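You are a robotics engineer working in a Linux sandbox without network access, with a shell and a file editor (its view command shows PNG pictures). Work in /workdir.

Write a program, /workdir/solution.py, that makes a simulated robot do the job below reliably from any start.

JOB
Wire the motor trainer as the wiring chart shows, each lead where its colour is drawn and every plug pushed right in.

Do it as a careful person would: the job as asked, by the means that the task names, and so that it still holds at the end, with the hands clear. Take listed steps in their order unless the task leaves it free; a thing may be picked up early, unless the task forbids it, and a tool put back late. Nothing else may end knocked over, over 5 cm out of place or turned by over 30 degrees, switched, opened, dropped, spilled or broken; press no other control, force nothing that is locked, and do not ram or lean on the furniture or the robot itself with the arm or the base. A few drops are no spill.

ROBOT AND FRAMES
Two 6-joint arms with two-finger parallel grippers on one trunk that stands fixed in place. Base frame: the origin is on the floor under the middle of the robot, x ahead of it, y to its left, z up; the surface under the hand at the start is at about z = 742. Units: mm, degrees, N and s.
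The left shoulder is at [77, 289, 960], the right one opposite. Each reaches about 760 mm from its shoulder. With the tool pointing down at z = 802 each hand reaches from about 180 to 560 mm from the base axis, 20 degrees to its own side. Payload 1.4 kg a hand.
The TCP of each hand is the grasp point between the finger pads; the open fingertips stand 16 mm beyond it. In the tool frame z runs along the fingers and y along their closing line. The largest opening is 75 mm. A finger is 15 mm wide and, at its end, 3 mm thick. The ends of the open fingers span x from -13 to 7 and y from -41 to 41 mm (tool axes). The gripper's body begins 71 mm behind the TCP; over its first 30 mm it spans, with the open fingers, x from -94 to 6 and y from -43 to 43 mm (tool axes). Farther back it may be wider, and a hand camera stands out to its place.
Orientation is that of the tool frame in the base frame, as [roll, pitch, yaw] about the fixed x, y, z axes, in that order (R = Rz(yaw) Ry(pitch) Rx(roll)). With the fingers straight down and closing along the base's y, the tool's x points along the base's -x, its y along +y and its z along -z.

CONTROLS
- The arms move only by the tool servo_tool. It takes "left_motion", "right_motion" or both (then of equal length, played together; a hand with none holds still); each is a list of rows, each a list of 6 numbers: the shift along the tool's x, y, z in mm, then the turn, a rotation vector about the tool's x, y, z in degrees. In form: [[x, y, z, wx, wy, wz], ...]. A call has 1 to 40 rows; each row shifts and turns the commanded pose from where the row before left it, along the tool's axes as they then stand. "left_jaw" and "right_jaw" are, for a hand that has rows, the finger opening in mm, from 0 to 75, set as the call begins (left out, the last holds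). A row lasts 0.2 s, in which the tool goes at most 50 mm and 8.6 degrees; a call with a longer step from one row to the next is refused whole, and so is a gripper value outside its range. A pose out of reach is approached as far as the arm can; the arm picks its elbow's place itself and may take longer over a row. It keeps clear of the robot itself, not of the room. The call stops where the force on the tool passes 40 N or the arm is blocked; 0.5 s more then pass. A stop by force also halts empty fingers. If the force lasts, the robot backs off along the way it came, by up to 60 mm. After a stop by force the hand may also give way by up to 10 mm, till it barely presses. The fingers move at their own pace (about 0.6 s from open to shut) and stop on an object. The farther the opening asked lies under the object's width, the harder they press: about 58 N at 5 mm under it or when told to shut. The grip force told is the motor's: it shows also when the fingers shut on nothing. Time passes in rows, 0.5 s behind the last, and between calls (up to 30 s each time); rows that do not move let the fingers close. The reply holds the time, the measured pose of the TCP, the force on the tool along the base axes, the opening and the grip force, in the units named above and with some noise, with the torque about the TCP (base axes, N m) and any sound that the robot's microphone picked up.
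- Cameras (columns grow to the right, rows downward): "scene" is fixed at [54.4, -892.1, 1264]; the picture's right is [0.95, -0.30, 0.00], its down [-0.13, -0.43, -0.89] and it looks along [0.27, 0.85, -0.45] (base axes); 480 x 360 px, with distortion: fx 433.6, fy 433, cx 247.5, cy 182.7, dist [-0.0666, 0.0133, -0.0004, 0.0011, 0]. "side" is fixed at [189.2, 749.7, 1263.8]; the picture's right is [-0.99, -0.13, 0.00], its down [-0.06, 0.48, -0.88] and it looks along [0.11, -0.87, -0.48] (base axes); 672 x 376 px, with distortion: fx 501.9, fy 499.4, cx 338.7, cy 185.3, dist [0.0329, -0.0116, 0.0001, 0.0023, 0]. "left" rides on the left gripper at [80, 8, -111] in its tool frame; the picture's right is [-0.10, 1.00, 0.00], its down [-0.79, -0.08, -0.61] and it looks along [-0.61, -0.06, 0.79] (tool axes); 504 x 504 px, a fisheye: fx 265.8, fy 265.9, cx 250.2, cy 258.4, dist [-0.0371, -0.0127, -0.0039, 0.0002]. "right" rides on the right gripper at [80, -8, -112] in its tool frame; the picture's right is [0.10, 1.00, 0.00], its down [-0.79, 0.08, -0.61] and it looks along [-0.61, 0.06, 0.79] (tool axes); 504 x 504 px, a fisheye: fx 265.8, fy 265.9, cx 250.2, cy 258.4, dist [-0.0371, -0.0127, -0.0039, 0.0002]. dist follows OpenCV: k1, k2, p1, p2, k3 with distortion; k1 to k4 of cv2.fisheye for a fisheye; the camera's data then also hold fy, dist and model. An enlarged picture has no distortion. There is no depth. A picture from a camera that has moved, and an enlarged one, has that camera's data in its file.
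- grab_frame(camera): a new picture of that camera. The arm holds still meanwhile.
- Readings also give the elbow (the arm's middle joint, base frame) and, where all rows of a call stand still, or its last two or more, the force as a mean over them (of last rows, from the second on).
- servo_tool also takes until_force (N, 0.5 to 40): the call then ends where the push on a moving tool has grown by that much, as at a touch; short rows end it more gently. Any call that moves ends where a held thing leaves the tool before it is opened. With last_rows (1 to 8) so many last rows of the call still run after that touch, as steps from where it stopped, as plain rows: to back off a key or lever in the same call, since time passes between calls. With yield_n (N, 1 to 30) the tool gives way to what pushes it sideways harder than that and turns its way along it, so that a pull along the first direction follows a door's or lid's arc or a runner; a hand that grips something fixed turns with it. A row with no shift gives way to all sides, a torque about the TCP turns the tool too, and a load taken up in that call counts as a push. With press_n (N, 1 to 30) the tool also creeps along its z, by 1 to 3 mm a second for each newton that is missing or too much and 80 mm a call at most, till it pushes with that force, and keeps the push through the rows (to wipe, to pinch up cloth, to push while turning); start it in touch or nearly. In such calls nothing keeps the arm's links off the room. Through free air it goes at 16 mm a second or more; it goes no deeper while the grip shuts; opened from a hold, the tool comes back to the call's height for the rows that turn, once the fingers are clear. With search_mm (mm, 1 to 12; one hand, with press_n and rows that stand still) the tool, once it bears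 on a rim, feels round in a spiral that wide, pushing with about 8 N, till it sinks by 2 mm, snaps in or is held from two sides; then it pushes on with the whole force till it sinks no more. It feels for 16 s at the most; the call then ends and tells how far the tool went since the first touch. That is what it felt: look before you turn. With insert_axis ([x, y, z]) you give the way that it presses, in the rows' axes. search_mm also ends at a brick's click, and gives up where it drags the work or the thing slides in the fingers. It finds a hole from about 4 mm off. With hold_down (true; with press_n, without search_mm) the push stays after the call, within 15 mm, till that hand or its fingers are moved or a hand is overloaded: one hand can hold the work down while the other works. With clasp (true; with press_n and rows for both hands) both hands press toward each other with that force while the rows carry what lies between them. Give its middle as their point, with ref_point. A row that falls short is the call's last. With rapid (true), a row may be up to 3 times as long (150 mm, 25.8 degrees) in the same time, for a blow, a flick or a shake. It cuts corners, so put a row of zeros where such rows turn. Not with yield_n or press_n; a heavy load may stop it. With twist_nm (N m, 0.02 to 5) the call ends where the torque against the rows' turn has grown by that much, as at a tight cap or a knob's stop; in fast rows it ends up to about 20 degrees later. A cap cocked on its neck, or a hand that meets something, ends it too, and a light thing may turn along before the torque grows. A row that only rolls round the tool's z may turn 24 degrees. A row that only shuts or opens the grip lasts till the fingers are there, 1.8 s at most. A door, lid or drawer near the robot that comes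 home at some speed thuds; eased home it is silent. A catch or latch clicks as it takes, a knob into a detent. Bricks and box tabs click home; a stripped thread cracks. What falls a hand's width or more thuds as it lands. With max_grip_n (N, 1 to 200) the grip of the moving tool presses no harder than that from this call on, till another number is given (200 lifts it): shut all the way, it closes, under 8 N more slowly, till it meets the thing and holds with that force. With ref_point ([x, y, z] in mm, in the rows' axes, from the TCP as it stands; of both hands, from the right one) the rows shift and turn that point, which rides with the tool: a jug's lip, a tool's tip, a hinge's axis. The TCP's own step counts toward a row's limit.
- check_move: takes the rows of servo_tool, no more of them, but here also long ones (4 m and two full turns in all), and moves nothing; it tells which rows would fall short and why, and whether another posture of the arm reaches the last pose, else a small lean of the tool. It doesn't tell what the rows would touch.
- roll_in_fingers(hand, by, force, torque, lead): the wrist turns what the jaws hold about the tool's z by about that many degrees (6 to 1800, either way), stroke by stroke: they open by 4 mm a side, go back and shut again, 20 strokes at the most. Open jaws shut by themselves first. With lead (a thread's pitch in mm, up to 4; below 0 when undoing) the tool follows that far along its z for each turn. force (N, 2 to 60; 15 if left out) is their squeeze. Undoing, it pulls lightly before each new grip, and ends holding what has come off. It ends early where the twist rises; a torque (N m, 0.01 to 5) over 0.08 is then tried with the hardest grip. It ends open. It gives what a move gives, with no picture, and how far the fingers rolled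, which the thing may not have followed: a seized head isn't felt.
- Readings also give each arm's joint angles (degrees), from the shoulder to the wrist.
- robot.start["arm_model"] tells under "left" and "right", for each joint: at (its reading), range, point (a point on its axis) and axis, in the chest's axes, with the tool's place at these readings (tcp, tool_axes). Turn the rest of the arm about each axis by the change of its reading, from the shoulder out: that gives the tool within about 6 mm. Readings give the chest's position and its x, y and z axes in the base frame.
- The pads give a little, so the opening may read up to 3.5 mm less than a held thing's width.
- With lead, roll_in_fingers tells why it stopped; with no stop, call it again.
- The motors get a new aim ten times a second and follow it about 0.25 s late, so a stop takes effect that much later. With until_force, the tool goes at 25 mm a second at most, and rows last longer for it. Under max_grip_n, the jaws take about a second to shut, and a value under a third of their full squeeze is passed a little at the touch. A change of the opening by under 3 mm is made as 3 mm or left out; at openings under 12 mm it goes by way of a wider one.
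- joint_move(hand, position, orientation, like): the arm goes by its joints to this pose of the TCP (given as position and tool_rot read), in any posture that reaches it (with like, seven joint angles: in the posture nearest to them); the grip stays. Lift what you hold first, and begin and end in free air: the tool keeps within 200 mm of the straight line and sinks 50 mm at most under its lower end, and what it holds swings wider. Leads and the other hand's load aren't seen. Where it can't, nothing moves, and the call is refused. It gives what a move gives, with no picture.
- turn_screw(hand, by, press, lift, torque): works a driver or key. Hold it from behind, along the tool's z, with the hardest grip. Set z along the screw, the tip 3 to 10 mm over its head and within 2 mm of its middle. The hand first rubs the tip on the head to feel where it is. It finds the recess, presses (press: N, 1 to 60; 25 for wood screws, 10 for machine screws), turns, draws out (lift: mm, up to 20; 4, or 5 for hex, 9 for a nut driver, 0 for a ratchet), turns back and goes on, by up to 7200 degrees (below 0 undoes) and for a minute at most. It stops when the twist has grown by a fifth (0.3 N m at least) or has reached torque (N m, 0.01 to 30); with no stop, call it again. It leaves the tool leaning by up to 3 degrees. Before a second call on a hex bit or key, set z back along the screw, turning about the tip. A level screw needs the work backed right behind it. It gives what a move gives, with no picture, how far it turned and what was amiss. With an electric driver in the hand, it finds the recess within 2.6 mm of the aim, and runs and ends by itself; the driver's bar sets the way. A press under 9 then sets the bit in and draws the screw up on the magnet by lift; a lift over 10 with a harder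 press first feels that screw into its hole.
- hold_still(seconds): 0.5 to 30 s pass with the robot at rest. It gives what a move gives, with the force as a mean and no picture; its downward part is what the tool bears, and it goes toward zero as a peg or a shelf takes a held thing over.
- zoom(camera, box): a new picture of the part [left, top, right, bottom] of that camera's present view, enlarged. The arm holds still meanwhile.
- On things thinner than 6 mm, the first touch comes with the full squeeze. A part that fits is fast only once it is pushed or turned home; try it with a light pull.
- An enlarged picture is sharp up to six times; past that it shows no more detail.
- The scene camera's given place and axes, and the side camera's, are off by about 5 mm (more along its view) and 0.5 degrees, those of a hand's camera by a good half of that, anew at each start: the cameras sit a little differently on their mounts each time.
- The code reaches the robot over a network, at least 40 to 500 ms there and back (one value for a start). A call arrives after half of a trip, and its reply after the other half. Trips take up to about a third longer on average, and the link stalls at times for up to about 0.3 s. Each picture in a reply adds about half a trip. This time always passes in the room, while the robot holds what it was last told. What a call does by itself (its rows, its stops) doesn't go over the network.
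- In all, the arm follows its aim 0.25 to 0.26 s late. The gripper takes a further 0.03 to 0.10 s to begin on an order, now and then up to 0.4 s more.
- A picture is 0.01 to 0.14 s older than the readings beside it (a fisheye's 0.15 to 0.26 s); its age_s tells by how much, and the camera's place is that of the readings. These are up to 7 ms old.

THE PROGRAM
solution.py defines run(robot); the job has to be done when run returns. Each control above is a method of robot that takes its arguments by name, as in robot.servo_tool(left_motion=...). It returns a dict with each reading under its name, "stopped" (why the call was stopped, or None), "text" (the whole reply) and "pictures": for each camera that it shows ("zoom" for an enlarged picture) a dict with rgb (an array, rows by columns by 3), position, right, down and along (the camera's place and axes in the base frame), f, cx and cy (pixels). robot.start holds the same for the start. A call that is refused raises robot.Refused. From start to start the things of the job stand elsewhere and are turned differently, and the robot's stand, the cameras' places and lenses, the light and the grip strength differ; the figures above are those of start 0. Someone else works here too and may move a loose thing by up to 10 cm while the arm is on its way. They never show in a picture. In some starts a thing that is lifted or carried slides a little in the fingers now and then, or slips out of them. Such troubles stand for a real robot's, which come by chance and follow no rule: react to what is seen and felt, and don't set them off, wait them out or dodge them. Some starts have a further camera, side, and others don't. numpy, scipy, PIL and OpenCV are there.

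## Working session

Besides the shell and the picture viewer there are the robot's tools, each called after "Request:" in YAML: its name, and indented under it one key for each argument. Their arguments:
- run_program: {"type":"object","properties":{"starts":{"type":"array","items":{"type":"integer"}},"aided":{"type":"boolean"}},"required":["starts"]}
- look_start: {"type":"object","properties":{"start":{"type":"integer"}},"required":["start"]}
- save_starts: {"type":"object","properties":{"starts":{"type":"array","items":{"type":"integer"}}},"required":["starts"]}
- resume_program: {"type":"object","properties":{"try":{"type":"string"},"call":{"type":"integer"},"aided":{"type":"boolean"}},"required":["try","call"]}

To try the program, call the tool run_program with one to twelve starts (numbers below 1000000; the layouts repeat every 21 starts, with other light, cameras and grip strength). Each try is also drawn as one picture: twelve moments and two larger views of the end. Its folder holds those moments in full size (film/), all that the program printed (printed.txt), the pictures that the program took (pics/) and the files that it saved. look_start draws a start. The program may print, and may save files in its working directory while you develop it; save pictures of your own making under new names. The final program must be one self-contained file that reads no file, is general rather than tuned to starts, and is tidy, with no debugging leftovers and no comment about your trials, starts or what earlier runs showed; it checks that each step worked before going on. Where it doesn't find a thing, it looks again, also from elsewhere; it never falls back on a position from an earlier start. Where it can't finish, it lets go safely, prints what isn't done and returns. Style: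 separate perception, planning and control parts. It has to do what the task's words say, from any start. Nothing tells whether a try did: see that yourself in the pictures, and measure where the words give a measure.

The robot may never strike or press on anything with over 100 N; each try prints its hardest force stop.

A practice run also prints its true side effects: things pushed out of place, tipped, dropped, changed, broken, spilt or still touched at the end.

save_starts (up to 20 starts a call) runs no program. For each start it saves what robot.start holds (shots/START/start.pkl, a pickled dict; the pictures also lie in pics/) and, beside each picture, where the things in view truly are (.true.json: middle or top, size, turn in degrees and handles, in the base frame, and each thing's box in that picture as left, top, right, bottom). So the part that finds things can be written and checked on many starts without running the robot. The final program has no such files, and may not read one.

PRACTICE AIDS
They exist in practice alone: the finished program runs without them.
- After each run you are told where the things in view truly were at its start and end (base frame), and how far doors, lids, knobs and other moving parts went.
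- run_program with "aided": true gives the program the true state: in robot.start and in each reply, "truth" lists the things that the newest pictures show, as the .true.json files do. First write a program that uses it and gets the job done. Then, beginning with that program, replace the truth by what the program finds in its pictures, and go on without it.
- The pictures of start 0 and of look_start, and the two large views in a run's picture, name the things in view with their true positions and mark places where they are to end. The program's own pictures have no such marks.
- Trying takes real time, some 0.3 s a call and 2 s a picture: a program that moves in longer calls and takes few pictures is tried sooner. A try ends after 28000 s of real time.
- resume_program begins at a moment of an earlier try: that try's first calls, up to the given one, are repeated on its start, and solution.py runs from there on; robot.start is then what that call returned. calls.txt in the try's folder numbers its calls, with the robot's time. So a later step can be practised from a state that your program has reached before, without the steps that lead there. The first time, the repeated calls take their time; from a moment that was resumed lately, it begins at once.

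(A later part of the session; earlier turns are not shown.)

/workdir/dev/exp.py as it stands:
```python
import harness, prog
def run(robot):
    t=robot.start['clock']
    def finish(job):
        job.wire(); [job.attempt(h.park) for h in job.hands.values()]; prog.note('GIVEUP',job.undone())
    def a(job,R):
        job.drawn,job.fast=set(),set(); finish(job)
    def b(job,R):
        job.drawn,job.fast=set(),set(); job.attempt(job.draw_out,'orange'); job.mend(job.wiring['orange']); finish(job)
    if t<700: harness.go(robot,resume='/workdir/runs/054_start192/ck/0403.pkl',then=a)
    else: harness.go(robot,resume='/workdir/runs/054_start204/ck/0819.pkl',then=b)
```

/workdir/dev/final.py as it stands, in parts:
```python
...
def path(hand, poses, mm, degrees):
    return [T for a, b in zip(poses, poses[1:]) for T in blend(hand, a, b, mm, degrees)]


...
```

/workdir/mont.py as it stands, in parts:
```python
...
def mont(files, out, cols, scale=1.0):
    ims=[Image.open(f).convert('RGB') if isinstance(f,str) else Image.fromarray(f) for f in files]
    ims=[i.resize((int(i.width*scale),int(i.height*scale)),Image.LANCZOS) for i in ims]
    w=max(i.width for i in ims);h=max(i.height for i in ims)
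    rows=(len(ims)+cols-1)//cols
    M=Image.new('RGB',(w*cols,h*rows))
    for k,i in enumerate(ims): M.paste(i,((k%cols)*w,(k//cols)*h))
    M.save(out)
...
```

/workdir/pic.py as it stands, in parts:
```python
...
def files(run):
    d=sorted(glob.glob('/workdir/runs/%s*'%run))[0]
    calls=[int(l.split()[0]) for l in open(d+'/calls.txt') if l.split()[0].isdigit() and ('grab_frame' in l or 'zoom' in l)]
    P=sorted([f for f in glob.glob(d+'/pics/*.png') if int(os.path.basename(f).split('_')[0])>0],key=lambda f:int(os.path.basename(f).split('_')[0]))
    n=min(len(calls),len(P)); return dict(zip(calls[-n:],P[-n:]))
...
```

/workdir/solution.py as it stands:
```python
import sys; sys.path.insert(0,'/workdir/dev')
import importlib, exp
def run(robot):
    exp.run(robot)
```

```bash
cd /workdir; cp dev/final.py solution.py; mkdir -p keep; cp dev/final.py keep/final059.py; ls runs/057_start192/fits | wc -l; ls runs/058_start204/fits | wc -l; ls runs/057_start192/fits | grep -v jpg | tr '\n' ' ' | cut -c1-600; echo; ls runs/058_start204/fits | tr '\n' ' ' | cut -c1-600; echo; cat pic.py mont.py; cat stub.py; ls runs/041_start159 runs/041_start159/pics 2>/dev/null | head -20; ls runs/036_start127 | head
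```

```text
0
0


import sys,glob,os
from mont import mont
def files(run):
    d=sorted(glob.glob('/workdir/runs/%s*'%run))[0]
    calls=[int(l.split()[0]) for l in open(d+'/calls.txt') if l.split()[0].isdigit() and ('grab_frame' in l or 'zoom' in l)]
    P=sorted([f for f in glob.glob(d+'/pics/*.png') if int(os.path.basename(f).split('_')[0])>0],key=lambda f:int(os.path.basename(f).split('_')[0]))
    n=min(len(calls),len(P)); return dict(zip(calls[-n:],P[-n:]))
if __name__=='__main__':
    F=files(sys.argv[1]); from PIL import Image; import numpy as np
    ims=[]
    for c in sys.argv[4:]:
        k=max(x for x in F if x<=int(c)); im=Image.open(F[k]).convert('RGB'); s=int(sys.argv[3]); ims.append(np.array(im.resize((s,s*im.height//im.width),Image.LANCZOS)))
    mont(ims,'/workdir/v/a.png',int(sys.argv[2]))
import sys, numpy as np
from PIL import Image
def mont(files, out, cols, scale=1.0):
    ims=[Image.open(f).convert('RGB') if isinstance(f,str) else Image.fromarray(f) for f in files]
    ims=[i.resize((int(i.width*scale),int(i.height*scale)),Image.LANCZOS) for i in ims]
    w=max(i.width for i in ims);h=max(i.height for i in ims)
    rows=(len(ims)+cols-1)//cols
    M=Image.new('RGB',(w*cols,h*rows))
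    for k,i in enumerate(ims): M.paste(i,((k%cols)*w,(k//cols)*h))
    M.save(out)
if __name__=='__main__':
    mont(sys.argv[4:],sys.argv[1],int(sys.argv[2]),float(sys.argv[3]))
import sys; sys.path.insert(0,'/workdir/dev')
import harness
def run(robot):
    harness.go(robot)
runs/041_start159:
ck
fits
ck
fits
```

```bash
cd /workdir; sed -n 1,125p src/a_geometry.py; sed -n 1,55p src/b_panel.py
```

```text
"""Wires the motor trainer as its chart shows.

Each plug is pinched near its rear end, swung pin-down in a light grip against a wall of the
trainer, lined up over its socket by the hand's camera and pushed in until it snaps home.

Units are mm, degrees and N. Poses are 4 x 4 matrices. The panel frame lies in the middle of
the trainer's top: x to the right, y away from the robot, z up.
"""
import contextlib
import copy
import functools
import itertools
import re
from dataclasses import dataclass

import cv2
import numpy as np
from scipy.optimize import least_squares, linear_sum_assignment
from scipy.spatial.transform import Rotation

# ---------------------------------------------------------------------------------------------
# Dimensions of the things
# ---------------------------------------------------------------------------------------------

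TABLE_Z = 742.0
PANEL_Z = 792.0
PANEL_HALF = np.array([145.0, 99.0])
SOCKET_NAMES = ["+12 V", "0 V", "controller SPEED", "controller DIR", "V+", "OUT 1",
                "GND", "OUT 2", "driver SPEED", "driver DIR", "M 1", "M 2"]
SOCKETS = np.array([[-119, 34, 0], [-79, 34, 0], [-119, -58, 0], [-79, -58, 0],
                    [-23, 46, 0], [23, 46, 0], [-23, 2, 0], [23, 2, 0],
                    [-23, -58, 0], [23, -58, 0], [79, -58, 0], [119, -58, 0]], float)
SOCKET_RADIUS = 9.0
PRINTED_FRAMES = np.array([[-138.82, -59.16, 1.18, 90.82], [-138.82, -59.16, -91.78, -6.19],
                           [-45.82, 47.82, -90.78, 90.82], [60.19, 137.82, -90.78, 90.82]])

LEAD_LENGTH = 360.0  # between the plugs' middles, at the most
PIN_LENGTH = 16.0
PLUG_RADIUS = 6.0

UP = np.array([0.0, 0.0, 1.0])


# ---------------------------------------------------------------------------------------------
# Geometry
# ---------------------------------------------------------------------------------------------

def norm(v):
    return np.linalg.norm(v, axis=-1)


def unit(v):
    v = np.asarray(v, float)
    return v / (norm(v)[..., None] + 1e-12)


def sin(angle):
    return np.sin(np.radians(angle))


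def cos(angle):
    return np.cos(np.radians(angle))


def atan2(y, x):
    return np.degrees(np.arctan2(y, x))


def wrap(angle):
    return (angle + 180) % 360 - 180


def azimuth(v):
    return atan2(v[1], v[0])


def heading(angle):
    return np.array([cos(angle), sin(angle), 0.0])


def rot_x(angle):
    c, s = cos(angle), sin(angle)
    return np.array([[1, 0, 0], [0, c, -s], [0, s, c]])


def rot_y(angle):
    c, s = cos(angle), sin(angle)
    return np.array([[c, 0, s], [0, 1, 0], [-s, 0, c]])


def rot_z(angle):
    c, s = cos(angle), sin(angle)
    return np.array([[c, -s, 0], [s, c, 0], [0, 0, 1]])


def rot(vector):
    return cv2.Rodrigues(np.radians(np.asarray(vector, float)))[0]


def rot_vector(R):
    return Rotation.from_matrix(R).as_rotvec(degrees=True)


def pose(R, p):
    T = np.eye(4)
    T[:3, :3], T[:3, 3] = R, p
    return T


def inverse(T):
    return pose(T[:3, :3].T, -T[:3, :3].T @ T[:3, 3])


def apply(T, points):
    return np.asarray(points, float) @ T[:3, :3].T + T[:3, 3]


def shifted(T, shift):
    return pose(T[:3, :3], T[:3, 3] + shift)


def step_pose(step):
    """The pose that a shift and a rotation vector stand for."""
    return pose(rot(step[3:6]), step[:3])



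# ---------------------------------------------------------------------------------------------
# Perception: pictures
# ---------------------------------------------------------------------------------------------

class Picture:
    """A picture with its lens and the colour that it shows for the grey sockets.

    read is the camera's pose as the robot reads it, pose as it is calibrated; fixed tells
    whether the panel was made out in the picture.
    """

    def __init__(self, data, neutral=(160.0, 160.0, 160.0)):
        self.rgb, self.neutral = np.asarray(data["rgb"], np.float32), np.array(neutral)
        u, _, v = np.linalg.svd(np.array([data["right"], data["down"], data["along"]]).T)
        self.read = self.pose = pose(u @ v, data["position"])
        self.focal = np.array([data["f"], data.get("fy", data["f"])])
        self.centre = np.array([data["cx"], data["cy"]]) - 0.5
        self.fisheye = data["dist"] if data.get("model") == "fisheye" else None
        self.fixed = False

    def in_frame(self, frame):
        """The same picture, posed in another frame."""
        other = copy.copy(self)
        other.pose = inverse(frame) @ self.pose
        return other

    def _stretch(self, angle):
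        return np.polyval([*self.fisheye[3::-1], 1.0], angle * angle)

    def pixel(self, points):
        """Where points given in the camera's own frame appear."""
        if self.fisheye is None:
            flat = points[..., :2] / np.maximum(points[..., 2:], 1e-3)
        else:
            angle = np.minimum(np.arctan2(norm(points[..., :2]), points[..., 2]), 1.3)
            flat = unit(points[..., :2]) * (angle * self._stretch(angle))[..., None]
        return flat * self.focal + self.centre

    def project(self, points, camera=None):
        return self.pixel(apply(inverse(self.pose if camera is None else camera), points))

    def shows(self, pixels):
        inside = ((pixels > 2) & (pixels < np.array(self.rgb.shape[1::-1]) - 3)).all(-1)
        if self.fisheye is not None:
            inside &= norm((pixels - self.centre) / self.focal) < 1.0
        return inside

    @property
    def grey(self):
        return self.rgb[..., 1:].mean(-1)


def sample(image, pixels):
```

```bash
cd /workdir; cat > stub_exp.py <<'EOF'
import sys; sys.path.insert(0,'/workdir/dev')
import exp
def run(robot):
    exp.run(robot)
EOF
cat > dev/wd.py <<'EOF'
# wd.py RUN from to COLS SIZE [wide|zoom|all]: hand pictures by call
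import sys; sys.path.insert(0,'/workdir')
import numpy as np, cv2
from PIL import Image
from pic import files
from mont import mont
run,a,b,cols,s=sys.argv[1],*map(int,sys.argv[2:6]); kind=(sys.argv[6:] or ['wide'])[0]
ims=[]
for c,f in files(run).items():
    if a<=c<=b and (kind=='all' or ('zoom' in f)==(kind=='zoom')):
        im=np.array(Image.open(f).convert('RGB').resize((s,s),Image.LANCZOS)); cv2.putText(im,'%d %s'%(c,f.split('_')[-1][:-4]),(4,16),0,0.5,(255,0,255),1); ims.append(im)
print(len(ims)); mont(ims,'/workdir/v/a.png',cols)
EOF
cat > dev/rv.py <<'EOF'
# rv.py SIZE RUN...: the last close-ups with an orange plug in their middle, and the last wide picture before them
import sys,glob; sys.path.insert(0,'/workdir')
import numpy as np, cv2
from PIL import Image
from pic import files
from mont import mont
s=int(sys.argv[1]); ims=[]
for pat in sys.argv[2:]:
  for d in sorted(glob.glob('/workdir/runs/'+pat+'*')):
    run=d.split('/')[-1]; F=list(files(run).items()); got=[]; wide=None
    for i in range(len(F)-1,max(0,len(F)-45),-1):
        c,f=F[i]
        if 'zoom' not in f: continue
        im=np.array(Image.open(f).convert('RGB')); h=im.shape[0]//2; m=im[h-25:h+25,h-25:h+25].reshape(-1,3).astype(float); m/=m.sum(1,keepdims=True)+1
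        if ((m[:,0]>0.47)&(m[:,1]>0.26)&(m[:,1]<0.36)&(m[:,2]<0.2)).mean()>0.4 and len(got)<2:
            got.append((c,f)); wide=wide or next(x for x in F[i::-1] if 'zoom' not in x[1])
    for c,f in ([wide or F[-1]]+got[::-1]+[F[-1]]*2)[:3]:
        im=np.array(Image.open(f).convert('RGB').resize((s,s),Image.LANCZOS)); cv2.putText(im,'%s:%d/%d'%(run.split('start')[1],c,F[-1][0]),(4,16),0,0.5,(255,0,255),1); ims.append(im)
mont(ims,'/workdir/v/a.png',6)
EOF
cp stub.py solution.py
```

```text
(no output)
```

Request:
run_program:
  starts: [205,206,207,208,209,210,211,212,213,214,215,216]

```text
start 205: the program ran to its end; ended at 1343 s after 773 calls; force stops 0; side effects: none; picture: runs/059_start205/film.png
truly, at the start (base frame, mm): red patch lead middle [311.0, 296.0, 745.0]; red plug middle [321.0, 199.0, 748.0], turned 19.0 degrees; red plug middle [361.0, 212.0, 748.0], turned 19.0 degrees; black patch lead middle [447.0, 301.0, 745.0]; black plug middle [407.0, 213.0, 748.0], turned -11.0 degrees; black plug middle [448.0, 204.0, 748.0], turned 164.0 degrees; yellow patch lead middle [539.0, 285.0, 745.0]; yellow plug middle [502.0, 196.0, 748.0], turned -9.0 degrees; yellow plug middle [543.0, 189.0, 748.0], turned -8.0 degrees; green patch lead middle [307.0, -348.0, 745.0]; green plug middle [290.0, -253.0, 748.0], turned 177.0 degrees; green plug middle [332.0, -254.0, 748.0], turned -1.0 degrees; blue patch lead middle [398.0, -366.0, 745.0]; blue plug middle [380.0, -270.0, 748.0], turned -2.0 degrees; blue plug middle [422.0, -272.0, 748.0], turned 177.0 degrees; orange patch lead middle [519.0, -360.0, 745.0]
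truly, at the end (base frame, mm): red patch lead middle [499.0, 26.0, 827.0]; red plug middle [497.0, 88.0, 803.0], turned 29.0 degrees; red plug middle [501.0, -8.0, 803.0], turned 43.0 degrees; black patch lead middle [460.0, 57.0, 828.0]; black plug middle [457.0, -5.0, 803.0], turned -178.0 degrees; black plug middle [494.0, 49.0, 803.0], turned -12.0 degrees; yellow patch lead middle [366.0, 44.0, 843.0]; yellow plug middle [397.0, 1.0, 803.0], turned 116.0 degrees; yellow plug middle [405.0, 96.0, 803.0], turned -91.0 degrees; green patch lead middle [366.0, 33.0, 848.0]; green plug middle [393.0, -45.0, 803.0], turned -30.0 degrees; green plug middle [402.0, 56.0, 803.0], turned -157.0 degrees; blue patch lead middle [462.0, -72.0, 826.0]; blue plug middle [497.0, -54.0, 803.0], turned 48.0 degrees; blue plug middle [389.0, -101.0, 803.0], turned -143.0 degrees; orange patch lead middle [399.0, -80.0, 868.0]

start 206: the program ran to its end; ended at 1588 s after 926 calls; force stops 0; side effects: none; picture: runs/059_start206/film.png
truly, at the start (base frame, mm): red patch lead middle [323.0, 340.0, 745.0]; red plug middle [296.0, 246.0, 748.0], turned -3.0 degrees; red plug middle [338.0, 244.0, 748.0], turned -3.0 degrees; black patch lead middle [395.0, 356.0, 745.0]; black plug middle [382.0, 260.0, 748.0], turned 6.0 degrees; black plug middle [424.0, 264.0, 748.0], turned -179.0 degrees; yellow patch lead middle [506.0, 346.0, 745.0]; yellow plug middle [506.0, 249.0, 748.0], turned 14.0 degrees; yellow plug middle [547.0, 259.0, 748.0], turned 14.0 degrees; green patch lead middle [311.0, -287.0, 745.0]; green plug middle [319.0, -190.0, 748.0], turned 161.0 degrees; green plug middle [359.0, -203.0, 748.0], turned -17.0 degrees; blue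 patch lead middle [421.0, -294.0, 745.0]; blue plug middle [405.0, -198.0, 748.0], turned -2.0 degrees; blue plug middle [447.0, -200.0, 748.0], turned 177.0 degrees; orange patch lead middle [509.0, -291.0, 745.0]
truly, at the end (base frame, mm): red patch lead middle [498.0, 59.0, 826.0]; red plug middle [501.0, 43.0, 803.0], turned 40.0 degrees; red plug middle [478.0, 137.0, 803.0], turned -111.0 degrees; black patch lead middle [444.0, 48.0, 831.0]; black plug middle [482.0, 97.0, 803.0], turned 5.0 degrees; black plug middle [457.0, 37.0, 803.0], turned -104.0 degrees; yellow patch lead middle [381.0, 71.0, 828.0]; yellow plug middle [398.0, 30.0, 803.0], turned 119.0 degrees; yellow plug middle [386.0, 125.0, 803.0], turned -91.0 degrees; green patch lead middle [428.0, 56.0, 855.0]; green plug middle [403.0, -16.0, 803.0], turned 136.0 degrees; green plug middle [391.0, 86.0, 803.0], turned 153.0 degrees; blue patch lead middle [491.0, -29.0, 827.0]; blue plug middle [507.0, -3.0, 803.0], turned 42.0 degrees; blue plug middle [410.0, -71.0, 803.0], turned -37.0 degrees; orange patch lead middle [469.0, -56.0, 832.0]

start 207: the program ran to its end; ended at 1512 s after 906 calls; force stops 0; side effects: none; picture: runs/059_start207/film.png
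truly, at the start (base frame, mm): red patch lead middle [403.0, 350.0, 745.0]; red plug middle [356.0, 265.0, 748.0], turned 162.0 degrees; red plug middle [396.0, 254.0, 748.0], turned -146.0 degrees; black patch lead middle [392.0, 250.0, 745.0]; black plug middle [340.0, 169.0, 748.0], turned -16.0 degrees; black plug middle [380.0, 154.0, 748.0], turned 11.0 degrees; yellow patch lead middle [589.0, 314.0, 745.0]; yellow plug middle [607.0, 218.0, 748.0], turned 24.0 degrees; yellow plug middle [645.0, 235.0, 748.0], turned 25.0 degrees; green patch lead middle [404.0, -292.0, 745.0]; green plug middle [361.0, -205.0, 748.0], turned -167.0 degrees; green plug middle [402.0, -195.0, 748.0], turned 15.0 degrees; blue patch lead middle [492.0, -309.0, 746.0]; blue plug middle [456.0, -217.0, 748.0], turned 8.0 degrees; blue plug middle [492.0, -215.0, 748.0], turned 9.0 degrees; orange patch lead middle [544.0, -298.0, 747.0]
truly, at the end (base frame, mm): red patch lead middle [552.0, 59.0, 819.0]; red plug middle [548.0, 132.0, 803.0], turned 46.0 degrees; red plug middle [562.0, 37.0, 803.0], turned -173.0 degrees; black patch lead middle [512.0, 38.0, 819.0]; black plug middle [549.0, 92.0, 803.0], turned 12.0 degrees; black plug middle [518.0, 36.0, 803.0], turned 108.0 degrees; yellow patch lead middle [418.0, 88.0, 837.0]; yellow plug middle [456.0, 131.0, 803.0], turned 19.0 degrees; yellow plug middle [458.0, 35.0, 803.0], turned -77.0 degrees; green patch lead middle [425.0, 64.0, 849.0]; green plug middle [459.0, -11.0, 803.0], turned -29.0 degrees; green plug middle [457.0, 91.0, 803.0], turned -154.0 degrees; blue patch lead middle [536.0, -23.0, 814.0]; blue plug middle [563.0, -9.0, 803.0], turned 38.0 degrees; blue plug middle [460.0, -67.0, 803.0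], turned -34.0 degrees; orange patch lead middle [512.0, -37.0, 828.0]

start 208: the program ran to its end; ended at 1300 s after 754 calls; force stops 0; side effects: none; picture: runs/059_start208/film.png
truly, at the start (base frame, mm): red patch lead middle [204.0, 250.0, 745.0]; red plug middle [187.0, 154.0, 748.0], turned 3.0 degrees; red plug middle [228.0, 156.0, 748.0], turned 3.0 degrees; black patch lead middle [348.0, 255.0, 745.0]; black plug middle [301.0, 171.0, 748.0], turned -15.0 degrees; black plug middle [341.0, 158.0, 748.0], turned 159.0 degrees; yellow patch lead middle [415.0, 251.0, 745.0]; yellow plug middle [399.0, 155.0, 748.0], turned 4.0 degrees; yellow plug middle [441.0, 157.0, 748.0], turned 5.0 degrees; green patch lead middle [247.0, -406.0, 745.0]; green plug middle [224.0, -312.0, 748.0], turned 180.0 degrees; green plug middle [266.0, -311.0, 748.0], turned 2.0 degrees; blue patch lead middle [322.0, -393.0, 745.0]; blue plug middle [312.0, -297.0, 748.0], turned -6.0 degrees; blue plug middle [353.0, -302.0, 748.0], turned 173.0 degrees; orange patch lead middle [427.0, -385.0, 745.0]
truly, at the end (base frame, mm): red patch lead middle [403.0, -43.0, 824.0]; red plug middle [395.0, -67.0, 803.0], turned 8.0 degrees; red plug middle [398.0, 29.0, 803.0], turned -134.0 degrees; black patch lead middle [349.0, -50.0, 849.0]; black plug middle [392.0, -10.0, 803.0], turned -5.0 degrees; black plug middle [351.0, -60.0, 803.0], turned -90.0 degrees; yellow patch lead middle [268.0, -6.0, 826.0]; yellow plug middle [292.0, -51.0, 803.0], turned 110.0 degrees; yellow plug middle [307.0, 44.0, 803.0], turned -67.0 degrees; green patch lead middle [259.0, -43.0, 874.0]; green plug middle [285.0, -96.0, 803.0], turned -45.0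 degrees; green plug middle [301.0, 5.0, 803.0], turned -94.0 degrees; blue patch lead middle [322.0, -89.0, 855.0]; blue plug middle [387.0, -113.0, 803.0], turned -64.0 degrees; blue plug middle [276.0, -151.0, 803.0], turned -39.0 degrees; orange patch lead middle [312.0, -139.0, 881.0]

start 209: the program ran to its end; ended at 1325 s after 743 calls; force stops 0; side effects: none; picture: runs/059_start209/film.png
truly, at the start (base frame, mm): red patch lead middle [298.0, 197.0, 745.0]; red plug middle [321.0, 102.0, 748.0], turned 27.0 degrees; red plug middle [358.0, 121.0, 748.0], turned 27.0 degrees; black patch lead middle [436.0, 220.0, 745.0]; black plug middle [417.0, 125.0, 748.0], turned 3.0 degrees; black plug middle [459.0, 126.0, 748.0], turned 178.0 degrees; yellow patch lead middle [510.0, 216.0, 745.0]; yellow plug middle [541.0, 124.0, 748.0], turned 33.0 degrees; yellow plug middle [577.0, 146.0, 748.0], turned 33.0 degrees; green patch lead middle [311.0, -424.0, 745.0]; green plug middle [300.0, -327.0, 748.0], turned 173.0 degrees; green plug middle [342.0, -332.0, 748.0], turned -5.0 degrees; blue patch lead middle [440.0, -405.0, 745.0]; blue plug middle [406.0, -314.0, 748.0], turned 8.0 degrees; blue plug middle [448.0, -308.0, 748.0], turned -173.0 degrees; orange patch lead middle [560.0, -388.0, 745.0]
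truly, at the end (base frame, mm): red patch lead middle [514.0, -24.0, 829.0]; red plug middle [469.0, 25.0, 803.0], turned -131.0 degrees; red plug middle [481.0, -71.0, 803.0], turned -88.0 degrees; black patch lead middle [446.0, -72.0, 827.0]; black plug middle [469.0, -15.0, 803.0], turned 18.0 degrees; black plug middle [437.0, -71.0, 803.0], turned 22.0 degrees; yellow patch lead middle [342.0, -16.0, 862.0]; yellow plug middle [377.0, 25.0, 803.0], turned -65.0 degrees; yellow plug middle [377.0, -71.0, 803.0], turned -21.0 degrees; green patch lead middle [338.0, -49.0, 840.0]; green plug middle [377.0, -117.0, 803.0], turned -170.0 degrees; green plug middle [377.0, -15.0, 803.0], turned -4.0 degrees; blue patch lead middle [440.0, -116.0, 832.0]; blue plug middle [481.0, -117.0, 803.0], turned -93.0 degrees; blue plug middle [378.0, -173.0, 803.0], turned -137.0 degrees; orange patch lead middle [410.0, -161.0, 881.0]

start 210: the program ran to its end; ended at 1177 s after 775 calls; force stops 0; side effects: none; picture: runs/059_start210/film.png
truly, at the start (base frame, mm): red patch lead middle [292.0, 246.0, 745.0]; red plug middle [250.0, 156.0, 748.0], turned 162.0 degrees; red plug middle [290.0, 151.0, 748.0], turned 164.0 degrees; black patch lead middle [350.0, 220.0, 745.0]; black plug middle [329.0, 126.0, 748.0], turned -4.0 degrees; black plug middle [371.0, 125.0, 748.0], turned 2.0 degrees; yellow patch lead middle [534.0, 247.0, 745.0]; yellow plug middle [467.0, 177.0, 748.0], turned -29.0 degrees; yellow plug middle [503.0, 155.0, 748.0], turned -29.0 degrees; green patch lead middle [274.0, -375.0, 745.0]; green plug middle [234.0, -287.0, 748.0], turned -169.0 degrees; green plug middle [275.0, -278.0, 748.0], turned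 13.0 degrees; blue patch lead middle [358.0, -416.0, 745.0]; blue plug middle [352.0, -319.0, 748.0], turned -9.0 degrees; blue plug middle [393.0, -326.0, 748.0], turned 170.0 degrees; orange patch lead middle [425.0, -369.0, 745.0]
truly, at the end (base frame, mm): red patch lead middle [453.0, -16.0, 830.0]; red plug middle [415.0, 47.0, 803.0], turned -92.0 degrees; red plug middle [437.0, -47.0, 803.0], turned 132.0 degrees; black patch lead middle [372.0, 12.0, 823.0]; black plug middle [393.0, -52.0, 803.0], turned -97.0 degrees; black plug middle [419.0, 7.0, 803.0], turned 15.0 degrees; yellow patch lead middle [295.0, -32.0, 851.0]; yellow plug middle [334.0, -59.0, 803.0], turned 91.0 degrees; yellow plug middle [323.0, 37.0, 803.0], turned -90.0 degrees; green patch lead middle [303.0, -51.0, 858.0]; green plug middle [339.0, -104.0, 803.0], turned -31.0 degrees; green plug middle [327.0, -3.0, 803.0], turned -27.0 degrees; blue patch lead middle [407.0, -123.0, 827.0]; blue plug middle [442.0, -93.0, 803.0], turned 64.0 degrees; blue plug middle [345.0, -160.0, 803.0], turned -127.0 degrees; orange patch lead middle [354.0, -137.0, 868.0]

start 211: the program ran to its end; ended at 1210 s after 810 calls; force stops 0; side effects: none; picture: runs/059_start211/film.png
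truly, at the start (base frame, mm): red patch lead middle [196.0, 220.0, 745.0]; red plug middle [195.0, 122.0, 748.0], turned 12.0 degrees; red plug middle [236.0, 131.0, 748.0], turned 12.0 degrees; black patch lead middle [311.0, 227.0, 745.0]; black plug middle [274.0, 138.0, 748.0], turned -8.0 degrees; black plug middle [315.0, 130.0, 748.0], turned 166.0 degrees; yellow patch lead middle [461.0, 249.0, 745.0]; yellow plug middle [430.0, 157.0, 748.0], turned -5.0 degrees; yellow plug middle [471.0, 153.0, 748.0], turned -4.0 degrees; green patch lead middle [226.0, -417.0, 745.0]; green plug middle [210.0, -321.0, 748.0], turned 176.0 degrees; green plug middle [252.0, -324.0, 748.0], turned -3.0 degrees; blue patch lead middle [289.0, -407.0, 745.0]; blue plug middle [286.0, -310.0, 748.0], turned -10.0 degrees; blue plug middle [328.0, -318.0, 748.0], turned 169.0 degrees; orange patch lead middle [418.0, -384.0, 745.0]
truly, at the end (base frame, mm): red patch lead middle [367.0, -52.0, 826.0]; red plug middle [385.0, -66.0, 803.0], turned 12.0 degrees; red plug middle [387.0, 30.0, 803.0], turned -137.0 degrees; black patch lead middle [316.0, -28.0, 827.0]; black plug middle [382.0, -9.0, 803.0], turned -147.0 degrees; black plug middle [342.0, -60.0, 803.0], turned -161.0 degrees; yellow patch lead middle [277.0, -1.0, 825.0]; yellow plug middle [282.0, -51.0, 803.0], turned 100.0 degrees; yellow plug middle [296.0, 44.0, 803.0], turned -74.0 degrees; green patch lead middle [280.0, -24.0, 829.0]; green plug middle [291.0, 4.0, 803.0], turned 106.0 degrees; green plug middle [276.0, -97.0, 803.0], turned -34.0 degrees; blue patch lead middle [313.0, -91.0, 862.0]; blue plug middle [268.0, -152.0, 803.0], turned -59.0 degrees; blue plug middle [379.0, -112.0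, 803.0], turned 118.0 degrees; orange patch lead middle [299.0, -141.0, 885.0]

start 212: the program ran to its end; ended at 2231 s after 1314 calls; force stops 1, the hardest at 40 N; side effects: none; picture: runs/059_start212/film.png
truly, at the start (base frame, mm): red patch lead middle [311.0, 361.0, 745.0]; red plug middle [314.0, 264.0, 748.0], turned 15.0 degrees; red plug middle [354.0, 274.0, 748.0], turned 15.0 degrees; black patch lead middle [442.0, 322.0, 745.0]; black plug middle [418.0, 228.0, 748.0], turned 0.0 degrees; black plug middle [460.0, 227.0, 748.0], turned 174.0 degrees; yellow patch lead middle [507.0, 318.0, 745.0]; yellow plug middle [509.0, 221.0, 748.0], turned 15.0 degrees; yellow plug middle [550.0, 231.0, 748.0], turned 15.0 degrees; green patch lead middle [335.0, -299.0, 745.0]; green plug middle [296.0, -210.0, 748.0], turned -170.0 degrees; green plug middle [337.0, -203.0, 748.0], turned 12.0 degrees; blue patch lead middle [402.0, -310.0, 745.0]; blue plug middle [381.0, -216.0, 748.0], turned 0.0 degrees; blue plug middle [423.0, -216.0, 748.0], turned 179.0 degrees; orange patch lead middle [492.0, -317.0, 745.0]
truly, at the end (base frame, mm): red patch lead middle [489.0, 54.0, 817.0]; red plug middle [498.0, 128.0, 803.0], turned 24.0 degrees; red plug middle [502.0, 31.0, 803.0], turned -172.0 degrees; black patch lead middle [511.0, 31.0, 842.0]; black plug middle [458.0, 35.0, 803.0], turned 59.0 degrees; black plug middle [494.0, 88.0, 803.0], turned -28.0 degrees; yellow patch lead middle [374.0, 95.0, 829.0]; yellow plug middle [398.0, 40.0, 803.0], turned -174.0 degrees; yellow plug middle [406.0, 135.0, 803.0], turned -80.0 degrees; green patch lead middle [412.0, 39.0, 829.0]; green plug middle [403.0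, 95.0, 803.0], turned 24.0 degrees; green plug middle [394.0, -6.0, 803.0], turned -31.0 degrees; blue patch lead middle [432.0, -7.0, 825.0]; blue plug middle [389.0, -62.0, 803.0], turned -37.0 degrees; blue plug middle [498.0, -15.0, 803.0], turned 129.0 degrees; orange patch lead middle [420.0, -53.0, 881.0]

start 213: the program ran to its end; ended at 1553 s after 894 calls; force stops 0; side effects: none; picture: runs/059_start213/film.png
truly, at the start (base frame, mm): red patch lead middle [320.0, 318.0, 745.0]; red plug middle [308.0, 222.0, 748.0], turned 6.0 degrees; red plug middle [349.0, 226.0, 748.0], turned 6.0 degrees; black patch lead middle [421.0, 268.0, 745.0]; black plug middle [388.0, 177.0, 748.0], turned -6.0 degrees; black plug middle [429.0, 172.0, 748.0], turned 169.0 degrees; yellow patch lead middle [545.0, 288.0, 745.0]; yellow plug middle [499.0, 203.0, 748.0], turned -14.0 degrees; yellow plug middle [539.0, 192.0, 748.0], turned -14.0 degrees; green patch lead middle [377.0, -335.0, 746.0]; green plug middle [316.0, -252.0, 748.0], turned 25.0 degrees; green plug middle [359.0, -247.0, 748.0], turned 28.0 degrees; blue patch lead middle [429.0, -326.0, 746.0]; blue plug middle [400.0, -241.0, 748.0], turned -140.0 degrees; blue plug middle [438.0, -222.0, 748.0], turned -175.0 degrees; orange patch lead middle [515.0, -321.0, 745.0]
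truly, at the end (base frame, mm): red patch lead middle [442.0, 10.0, 822.0]; red plug middle [457.0, -8.0, 803.0], turned -6.0 degrees; red plug middle [451.0, 88.0, 803.0], turned -133.0 degrees; black patch lead middle [463.0, -5.0, 836.0]; black plug middle [413.0, -6.0, 803.0], turned 65.0 degrees; black plug middle [448.0, 48.0, 803.0], turned -21.0 degrees; yellow patch lead middle [330.0, 43.0, 826.0]; yellow plug middle [353.0, -2.0, 803.0], turned 116.0 degrees; yellow plug middle [359.0, 94.0, 803.0], turned -83.0 degrees; green patch lead middle [346.0, -11.0, 885.0]; green plug middle [350.0, -48.0, 803.0], turned -28.0 degrees; green plug middle [357.0, 54.0, 803.0], turned -60.0 degrees; blue patch lead middle [394.0, -40.0, 845.0]; blue plug middle [454.0, -54.0, 803.0], turned -61.0 degrees; blue plug middle [347.0, -104.0, 803.0], turned 178.0 degrees; orange patch lead middle [390.0, -134.0, 868.0]

start 214: the program ran to its end; ended at 1270 s after 785 calls; force stops 0; side effects: none; picture: runs/059_start214/film.png
truly, at the start (base frame, mm): red patch lead middle [311.0, 260.0, 745.0]; red plug middle [293.0, 164.0, 748.0], turned 3.0 degrees; red plug middle [335.0, 165.0, 748.0], turned 3.0 degrees; black patch lead middle [448.0, 214.0, 745.0]; black plug middle [405.0, 128.0, 748.0], turned -12.0 degrees; black plug middle [446.0, 118.0, 748.0], turned 163.0 degrees; yellow patch lead middle [525.0, 263.0, 745.0]; yellow plug middle [507.0, 167.0, 748.0], turned 3.0 degrees; yellow plug middle [549.0, 169.0, 748.0], turned 4.0 degrees; green patch lead middle [366.0, -405.0, 746.0]; green plug middle [321.0, -316.0, 748.0], turned 16.0 degrees; green plug middle [355.0, -312.0, 748.0], turned 18.0 degrees; blue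 patch lead middle [415.0, -380.0, 747.0]; blue plug middle [400.0, -286.0, 748.0], turned -1.0 degrees; blue plug middle [441.0, -285.0, 748.0], turned -5.0 degrees; orange patch lead middle [522.0, -422.0, 745.0]
truly, at the end (base frame, mm): red patch lead middle [513.0, -2.0, 849.0]; red plug middle [479.0, -57.0, 803.0], turned 160.0 degrees; red plug middle [462.0, 38.0, 803.0], turned -150.0 degrees; black patch lead middle [489.0, -52.0, 848.0]; black plug middle [435.0, -59.0, 803.0], turned 92.0 degrees; black plug middle [464.0, -2.0, 803.0], turned -57.0 degrees; yellow patch lead middle [343.0, -10.0, 854.0]; yellow plug middle [375.0, -62.0, 803.0], turned 110.0 degrees; yellow plug middle [370.0, 33.0, 803.0], turned -72.0 degrees; green patch lead middle [384.0, -61.0, 821.0]; green plug middle [372.0, -6.0, 803.0], turned -150.0 degrees; green plug middle [377.0, -108.0, 803.0], turned 145.0 degrees; blue patch lead middle [430.0, -96.0, 831.0]; blue plug middle [481.0, -103.0, 803.0], turned -151.0 degrees; blue plug middle [381.0, -164.0, 803.0], turned -160.0 degrees; orange patch lead middle [382.0, -138.0, 867.0]

start 215: the program ran to its end; ended at 1576 s after 982 calls; force stops 0; side effects: none; picture: runs/059_start215/film.png
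truly, at the start (base frame, mm): red patch lead middle [413.0, 271.0, 745.0]; red plug middle [416.0, 174.0, 748.0], turned 15.0 degrees; red plug middle [456.0, 184.0, 748.0], turned 15.0 degrees; black patch lead middle [527.0, 280.0, 745.0]; black plug middle [507.0, 186.0, 748.0], turned 2.0 degrees; black plug middle [549.0, 186.0, 748.0], turned 176.0 degrees; yellow patch lead middle [699.0, 265.0, 745.0]; yellow plug middle [665.0, 174.0, 748.0], turned -6.0 degrees; yellow plug middle [706.0, 168.0, 748.0], turned -6.0 degrees; green patch lead middle [457.0, -347.0, 747.0]; green plug middle [422.0, -255.0, 748.0], turned -170.0 degrees; green plug middle [462.0, -252.0, 748.0], turned -173.0 degrees; blue patch lead middle [508.0, -361.0, 746.0]; blue plug middle [497.0, -266.0, 748.0], turned 176.0 degrees; blue plug middle [539.0, -269.0, 748.0], turned 173.0 degrees; orange patch lead middle [605.0, -366.0, 745.0]
truly, at the end (base frame, mm): red patch lead middle [540.0, 15.0, 821.0]; red plug middle [531.0, 86.0, 803.0], turned 44.0 degrees; red plug middle [554.0, -8.0, 805.0], turned 26.0 degrees; black patch lead middle [514.0, -19.0, 829.0]; black plug middle [510.0, -13.0, 803.0], turned 152.0 degrees; black plug middle [536.0, 46.0, 803.0], turned -7.0 degrees; yellow patch lead middle [432.0, 47.0, 857.0]; yellow plug middle [439.0, 75.0, 803.0], turned -25.0 degrees; yellow plug middle [451.0, -20.0, 803.0], turned -7.0 degrees; green patch lead middle [479.0, -9.0, 834.0]; green plug middle [444.0, 35.0, 803.0], turned 74.0 degrees; green plug middle [457.0, -66.0, 803.0], turned 161.0 degrees; blue patch lead middle [501.0, -58.0, 832.0]; blue plug middle [560.0, -54.0, 803.0], turned 23.0 degrees; blue plug middle [463.0, -121.0, 803.0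], turned -50.0 degrees; orange patch lead middle [455.0, -94.0, 853.0]

start 216: the program ran to its end; ended at 1540 s after 875 calls; force stops 0; side effects: none; picture: runs/059_start216/film.png
truly, at the start (base frame, mm): red patch lead middle [325.0, 331.0, 745.0]; red plug middle [326.0, 234.0, 748.0], turned 14.0 degrees; red plug middle [367.0, 243.0, 748.0], turned 14.0 degrees; black patch lead middle [442.0, 333.0, 745.0]; black plug middle [408.0, 243.0, 748.0], turned -6.0 degrees; black plug middle [450.0, 237.0, 748.0], turned 168.0 degrees; yellow patch lead middle [557.0, 331.0, 745.0]; yellow plug middle [517.0, 242.0, 748.0], turned -10.0 degrees; yellow plug middle [558.0, 234.0, 748.0], turned -10.0 degrees; green patch lead middle [389.0, -275.0, 746.0]; green plug middle [317.0, -211.0, 748.0], turned 36.0 degrees; green plug middle [350.0, -186.0, 748.0], turned 36.0 degrees; blue patch lead middle [415.0, -285.0, 746.0]; blue plug middle [404.0, -188.0, 748.0], turned -175.0 degrees; blue plug middle [447.0, -194.0, 748.0], turned 174.0 degrees; orange patch lead middle [501.0, -320.0, 745.0]
truly, at the end (base frame, mm): red patch lead middle [454.0, 62.0, 821.0]; red plug middle [480.0, 132.0, 803.0], turned -101.0 degrees; red plug middle [482.0, 36.0, 803.0], turned 161.0 degrees; black patch lead middle [467.0, 49.0, 829.0]; black plug middle [438.0, 40.0, 803.0], turned 173.0 degrees; black plug middle [476.0, 93.0, 803.0], turned -28.0 degrees; yellow patch lead middle [345.0, 86.0, 848.0]; yellow plug middle [379.0, 46.0, 803.0], turned -89.0 degrees; yellow plug middle [388.0, 142.0, 803.0], turned -85.0 degrees; green patch lead middle [414.0, 42.0, 828.0]; green plug middle [374.0, 0.0, 803.0], turned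 144.0 degrees; green plug middle [384.0, 102.0, 803.0], turned -163.0 degrees; blue patch lead middle [409.0, 3.0, 865.0]; blue plug middle [368.0, -55.0, 803.0], turned -29.0 degrees; blue plug middle [477.0, -10.0, 803.0], turned 124.0 degrees; orange patch lead middle [398.0, -47.0, 883.0]
```

```bash
cd /workdir; cp keep/final059.py solution.py; ./sm 059 | sed -E 's/ h-?[0-9]+ S/ S/g; s/\|[a-z]{3}@[0-9]+ S/S/g; s/<[0-9]+ REVIEW \{\}>//g; s/ h-?[0-9]+\??//g' | cut -c1-1100; grep -hE " crossed" runs/059*/log.txt | awk '{$1="";print}' | grep -vE "^ crossed [0-9]+ \[(\('[a-z]+', 0.0\)(, )?)+\]" ; grep -hE " pulled" runs/059*/log.txt | awk '{printf "%s/%s ", $3,$4}'; echo; grep -E "rise 4|SEATED red|REVIEW" runs/059_start215/log.txt
```

```text
## 059_start205 |red@25 S0 |red@86 S4 S1 S6 S2 |yel@325 M S8 S9 |gre@444 M M S3 S10 S5 |ora@642 S11 |ora@695 M S7  <773 END real 2902 cpu 105>
## 059_start206 S0 |red@78 S4 |bla@137 S1 S6 S2 S8 |gre@343 S9 S3 S10 |blu@513 <539 !! blue plug can't be reached> <551 HEARD pop> TOW M S10(None) S5 S11 |ora@701 ALOFT <751 !! there is no free way> |ora@756 <763 !! orange plug can't be reached> <773 HEARD pop> TOW S11 |ora@805 M M M M S7  <926 END real 3621 cpu 145>
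## 059_start207 S0 S4 S1 |bla@186 <223 !! no wall is in reach> |bla@226 S6 |yel@294 TOW S2 S8 S9 S3 S10 |blu@555 <561 !! blue plug lies under another l> <573 HEARD pop> TOW <579 HEARD thud> S10 S5 |ora@663 M S11 |ora@724 <727 !! orange plug can't be reached> <737 HEARD pop> TOW S11 |ora@769 M M M UNPLUG S7  <906 END real 3437 cpu 138>
## 059_start208 S0 S4 S1 |bla@195 S6 CAUGHT CAUGHT S2 S8 |gre@364 <370 TEXT row 29: the arm would meet the robot's body; short> <370 stop 370 STOP right None [0> <370 !! arm met something on its way> |gre@370 <376 TEXT row 31: the arm would meet the robot's body; short> <376 stop 376 STOP right None [ > <376 !! arm met something on its way> S9 S3 |blu@483 M M M S10 S5 |ora@626 M S11 S7  <754 END real 2678 cpu 97>
## 059_start209 S0 |red@80 M S4 |bla@149 M S1 |bla@214 S6 S2 S8 |gre@386 S9 |gre@445 S3 S10 S5 S11 |ora@664 M S7  <743 END real 2752 cpu 106>
## 059_start210 |red@25 S0 S4 |bla@142 S1 S6 S2 S8 S9 |gre@414 S3 S10 |blu@532 M S5 |ora@601 M M M M M S11 S7  <775 END real 2576 cpu 107>
## 059_start211 S0 S4 S1 |bla@192 TURN S6 |yel@277 M S2 S8 S9 |gre@444 M UNPLUG M M M S3(None) S10 S5 S11 S7  <810 END real 2882 cpu 96>
## 059_start212 |red@25 S0 S4 S1 |bla@193 UNPLUG M M S6 S2 S8 |gre@401 UNPLUG UNPLUG UNPLUG <526 stop the arm was blocked; t> UNPLUG <554 stop the arm was blocked; t> S9!(None) <576 REVIEW {9: [(None, False), (None, Fals> S9 |gre@630 <669 !! no loose green plug is in sigh> <675 REVIEW {3: []}> <688 HEARD pop> TOW S9(2.24) <731 REVIEW {9: [(2.063507868091687, True),> REPIVOT <742 HEARD pop> <745 !! plug doesn't come out> |gre@747 <786 !! plug isn't between fingers> |gre@788 ALOFT <834 !! there is no free way> |gre@839 S3 CAUGHT CAUGHT CAUGHT CAUGHT S10 |blu@975 S5 CAUGHT |ora@1049 <1090 stop the force on the tool > S11 |ora@1103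 M S7 <1199 REVIEW {9: [(None, False), (None, Fal> |gre@1199 <1221 !! plug isn't where it was seen> |gre@1221 TURN S9  <1314 END real 4793 cpu 191>
## 059_start213 S0 |red@79 UNPLUG M S4 |bla@175 S1 S6 S2 |yel@338 S8 S9 |gre@444 <450 !! green plug lies under another > <462 HEARD pop> TOW S9 |gre@496 <510 !! plug isn't between fingers> |gre@512 S3 |blu@570 S10 |blu@625 <656 !! no loose blue plug is in sight> <666 REVIEW {5: [(None, False), (None, Fals> <678 HEARD pop> TOW S10 S5 |ora@767 TOW S11 S7  <894 END real 3259 cpu 118>
## 059_start214 S0 |red@78 M S4 |bla@149 S1 S6 S2 S8 |gre@364 M S9(2.69) <444 REVIEW {9: [(1.7352129950010315, True)> REPIVOT <455 HEARD pop> S9 |gre@486 S3 S10 |blu@595 M S5 S11 |ora@713 S7(None)  <785 END real 2923 cpu 92>
## 059_start215 |red@25 S0 |red@79 M S4(1.86) <168 REVIEW {4: [(1.6689481301380766, True)> REPIVOT <177 !! there is no free way> <179 stop the force on the tool > |red@190 <225 !! no loose red plug is in sight> <235 REVIEW {4: [(1.334110094287837, True),> <244 REVIEW {4: [(1.4714425059025196, True)> S1 |bla@303 S6 |yel@396 TOW M S2 |yel@460 M S8 S9 |gre@571 <595 stop the held thing left th> <595 !! plug isn't between fingers> |gre@607 <618 !! green plug lies under another > <629 HEARD pop> TOW M S9 S3 |blu@728 M S10 |blu@790 S5 |ora@851 S11 |ora@906 S7(None)  <982 END real 3549 cpu 148>
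## 059_start216 S0 |red@81 M M S4 |bla@164 S1 |bla@219 UNPLUG M S6(1.68) <324 REVIEW {6: [(2.2294684111322667, True)> REPIVOT <334 HEARD pop> ALOFT <352 !! plug can't be made out in fing> |bla@357 M S6(None) S2 |yel@477 S8 S9 |gre@588 S3 S10 S5 S11 S7  <875 END real 3480 cpu 98>
 crossed 23 [('orange', 0.86)]
 crossed 19 [('blue', 1.0)]
 crossed 18 [('blue', 0.83), ('orange', 0.0)]
20/-0.17 13/-1.1 20/-0.62 13/3.04 10/1.85 13/-0.31 10/0.24 7/0.57 7/-1.63 7/-1.14 7/8.92 20/10.45 16/47.02 10/3.55 20/6.25 20/1.15 16/0.58 7/40.7 16/0.92 13/2.24 13/3.53 
  71   SEATED red 0 snap True rise 0.15 True []
 150     rise 4 red 1.86 0.91 0.95
 150   SEATED red 4 snap True rise 1.86 True []
 162     rise 4 red 1.67 0.91 0.9
 165     rise 4 red 2.16 0.86 0.94
 168     rise 4 red 1.87 0.85 0.95
 168 REVIEW {4: [(1.6689481301380766, True), (2.155430158663151, True), (1.872127735333077, True)]}
 229     rise 4 red 1.33 0.86 0.98
 232     rise 4 red 1.65 0.88 0.96
 235     rise 4 red 1.61 0.87 0.96
 235 REVIEW {4: [(1.334110094287837, True), (1.6474336165963237, True), (1.6071629233376932, True)]}
 238     rise 4 red 1.47 0.87 0.98
 241     rise 4 red 1.63 0.87 0.95
 244     rise 4 red 1.36 0.85 0.97
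 244 REVIEW {4: [(1.4714425059025196, True), (1.626949699366854, True), (1.3624458637625274, True)]}
 975     rise 4 red -0.47 0.72 0.99
 981 REVIEW {}
```

```bash
cd /workdir; ls; ls keep runs; wc -l src/*.py; cmp solution.py keep/final059.py && echo same
```

```text
__pycache__
build.py
dev
e1.py
e2.py
ed.py
gs
hp
keep
lg
mont.py
pic.py
pics
pt
runs
shots
sm
solution.py
src
src_024
src_026
src_032
start0
stub.py
stub_exp.py
v
keep:
final059.py

runs:
002_start20
003_start0
004_start0
005_start0
006_start0
007_start0
008_start0
009_start0
010_start0
011_start0
012_start0
013_start0
014_start12
014_start5
015_start0
015_start10
015_start14
015_start18
015_start19
015_start20
015_start3
015_start9
016_start0
017_start10
017_start18
017_start19
017_start3
017_start33
017_start9
018_start0
019_start0
020_start0
021_start0
022_start0
023_start0
024_start21
024_start26
024_start31
024_start54
025_start26
026_start105
026_start106
026_start107
026_start108
026_start109
026_start110
026_start111
026_start112
026_start113
026_start115
026_start117
026_start118
027_start108
028_start117
029_start109
030_start109
031_start109
032_start107
032_start108
032_start111
032_start114
032_start116
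032_start119
032_start120
032_start121
032_start122
032_start123
032_start124
032_start125
033_start0
034_start114
035_start114
036_start126
036_start127
036_start130
036_start131
036_start133
036_start134
036_start135
036_start136
036_start137
036_start138
036_start139
036_start144
037_start136
038_start147
038_start148
038_start149
038_start150
038_start151
038_start152
038_start153
038_start154
038_start155
038_start156
038_start157
038_start158
039_start156
039_start157
040_start149
040_start153
040_start157
041_start159
041_start160
041_start161
041_start162
041_start163
041_start164
041_start165
041_start166
041_start167
041_start174
041_start177
041_start178
042_start163
043_start163
044_start163
045_start163
046_start166
047_start163
048_start164
048_start168
048_start169
048_start170
048_start180
048_start183
048_start184
048_start185
048_start187
048_start188
048_start198
048_start199
049_start171
049_start172
049_start173
049_start175
049_start176
049_start179
049_start181
049_start182
049_start186
049_start189
049_start190
049_start191
050_start171
051_start171
052_start171
053_start171
054_start171
054_start192
054_start193
054_start194
054_start195
054_start196
054_start197
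054_start200
054_start201
054_start202
054_start203
054_start204
055_start0
056_start0
057_start192
058_start204
059_start205
059_start206
059_start207
059_start208
059_start209
059_start210
059_start211
059_start212
059_start213
059_start214
059_start215
059_start216
   223 src/a_geometry.py
   319 src/b_panel.py
    65 src/c_chart.py
   383 src/d_plugs.py
   148 src/h_room.py
   312 src/i_plans.py
   124 src/m_arm.py
   385 src/n_skills.py
   181 src/y_search.py
   267 src/z_job.py
  2407 total
same
```

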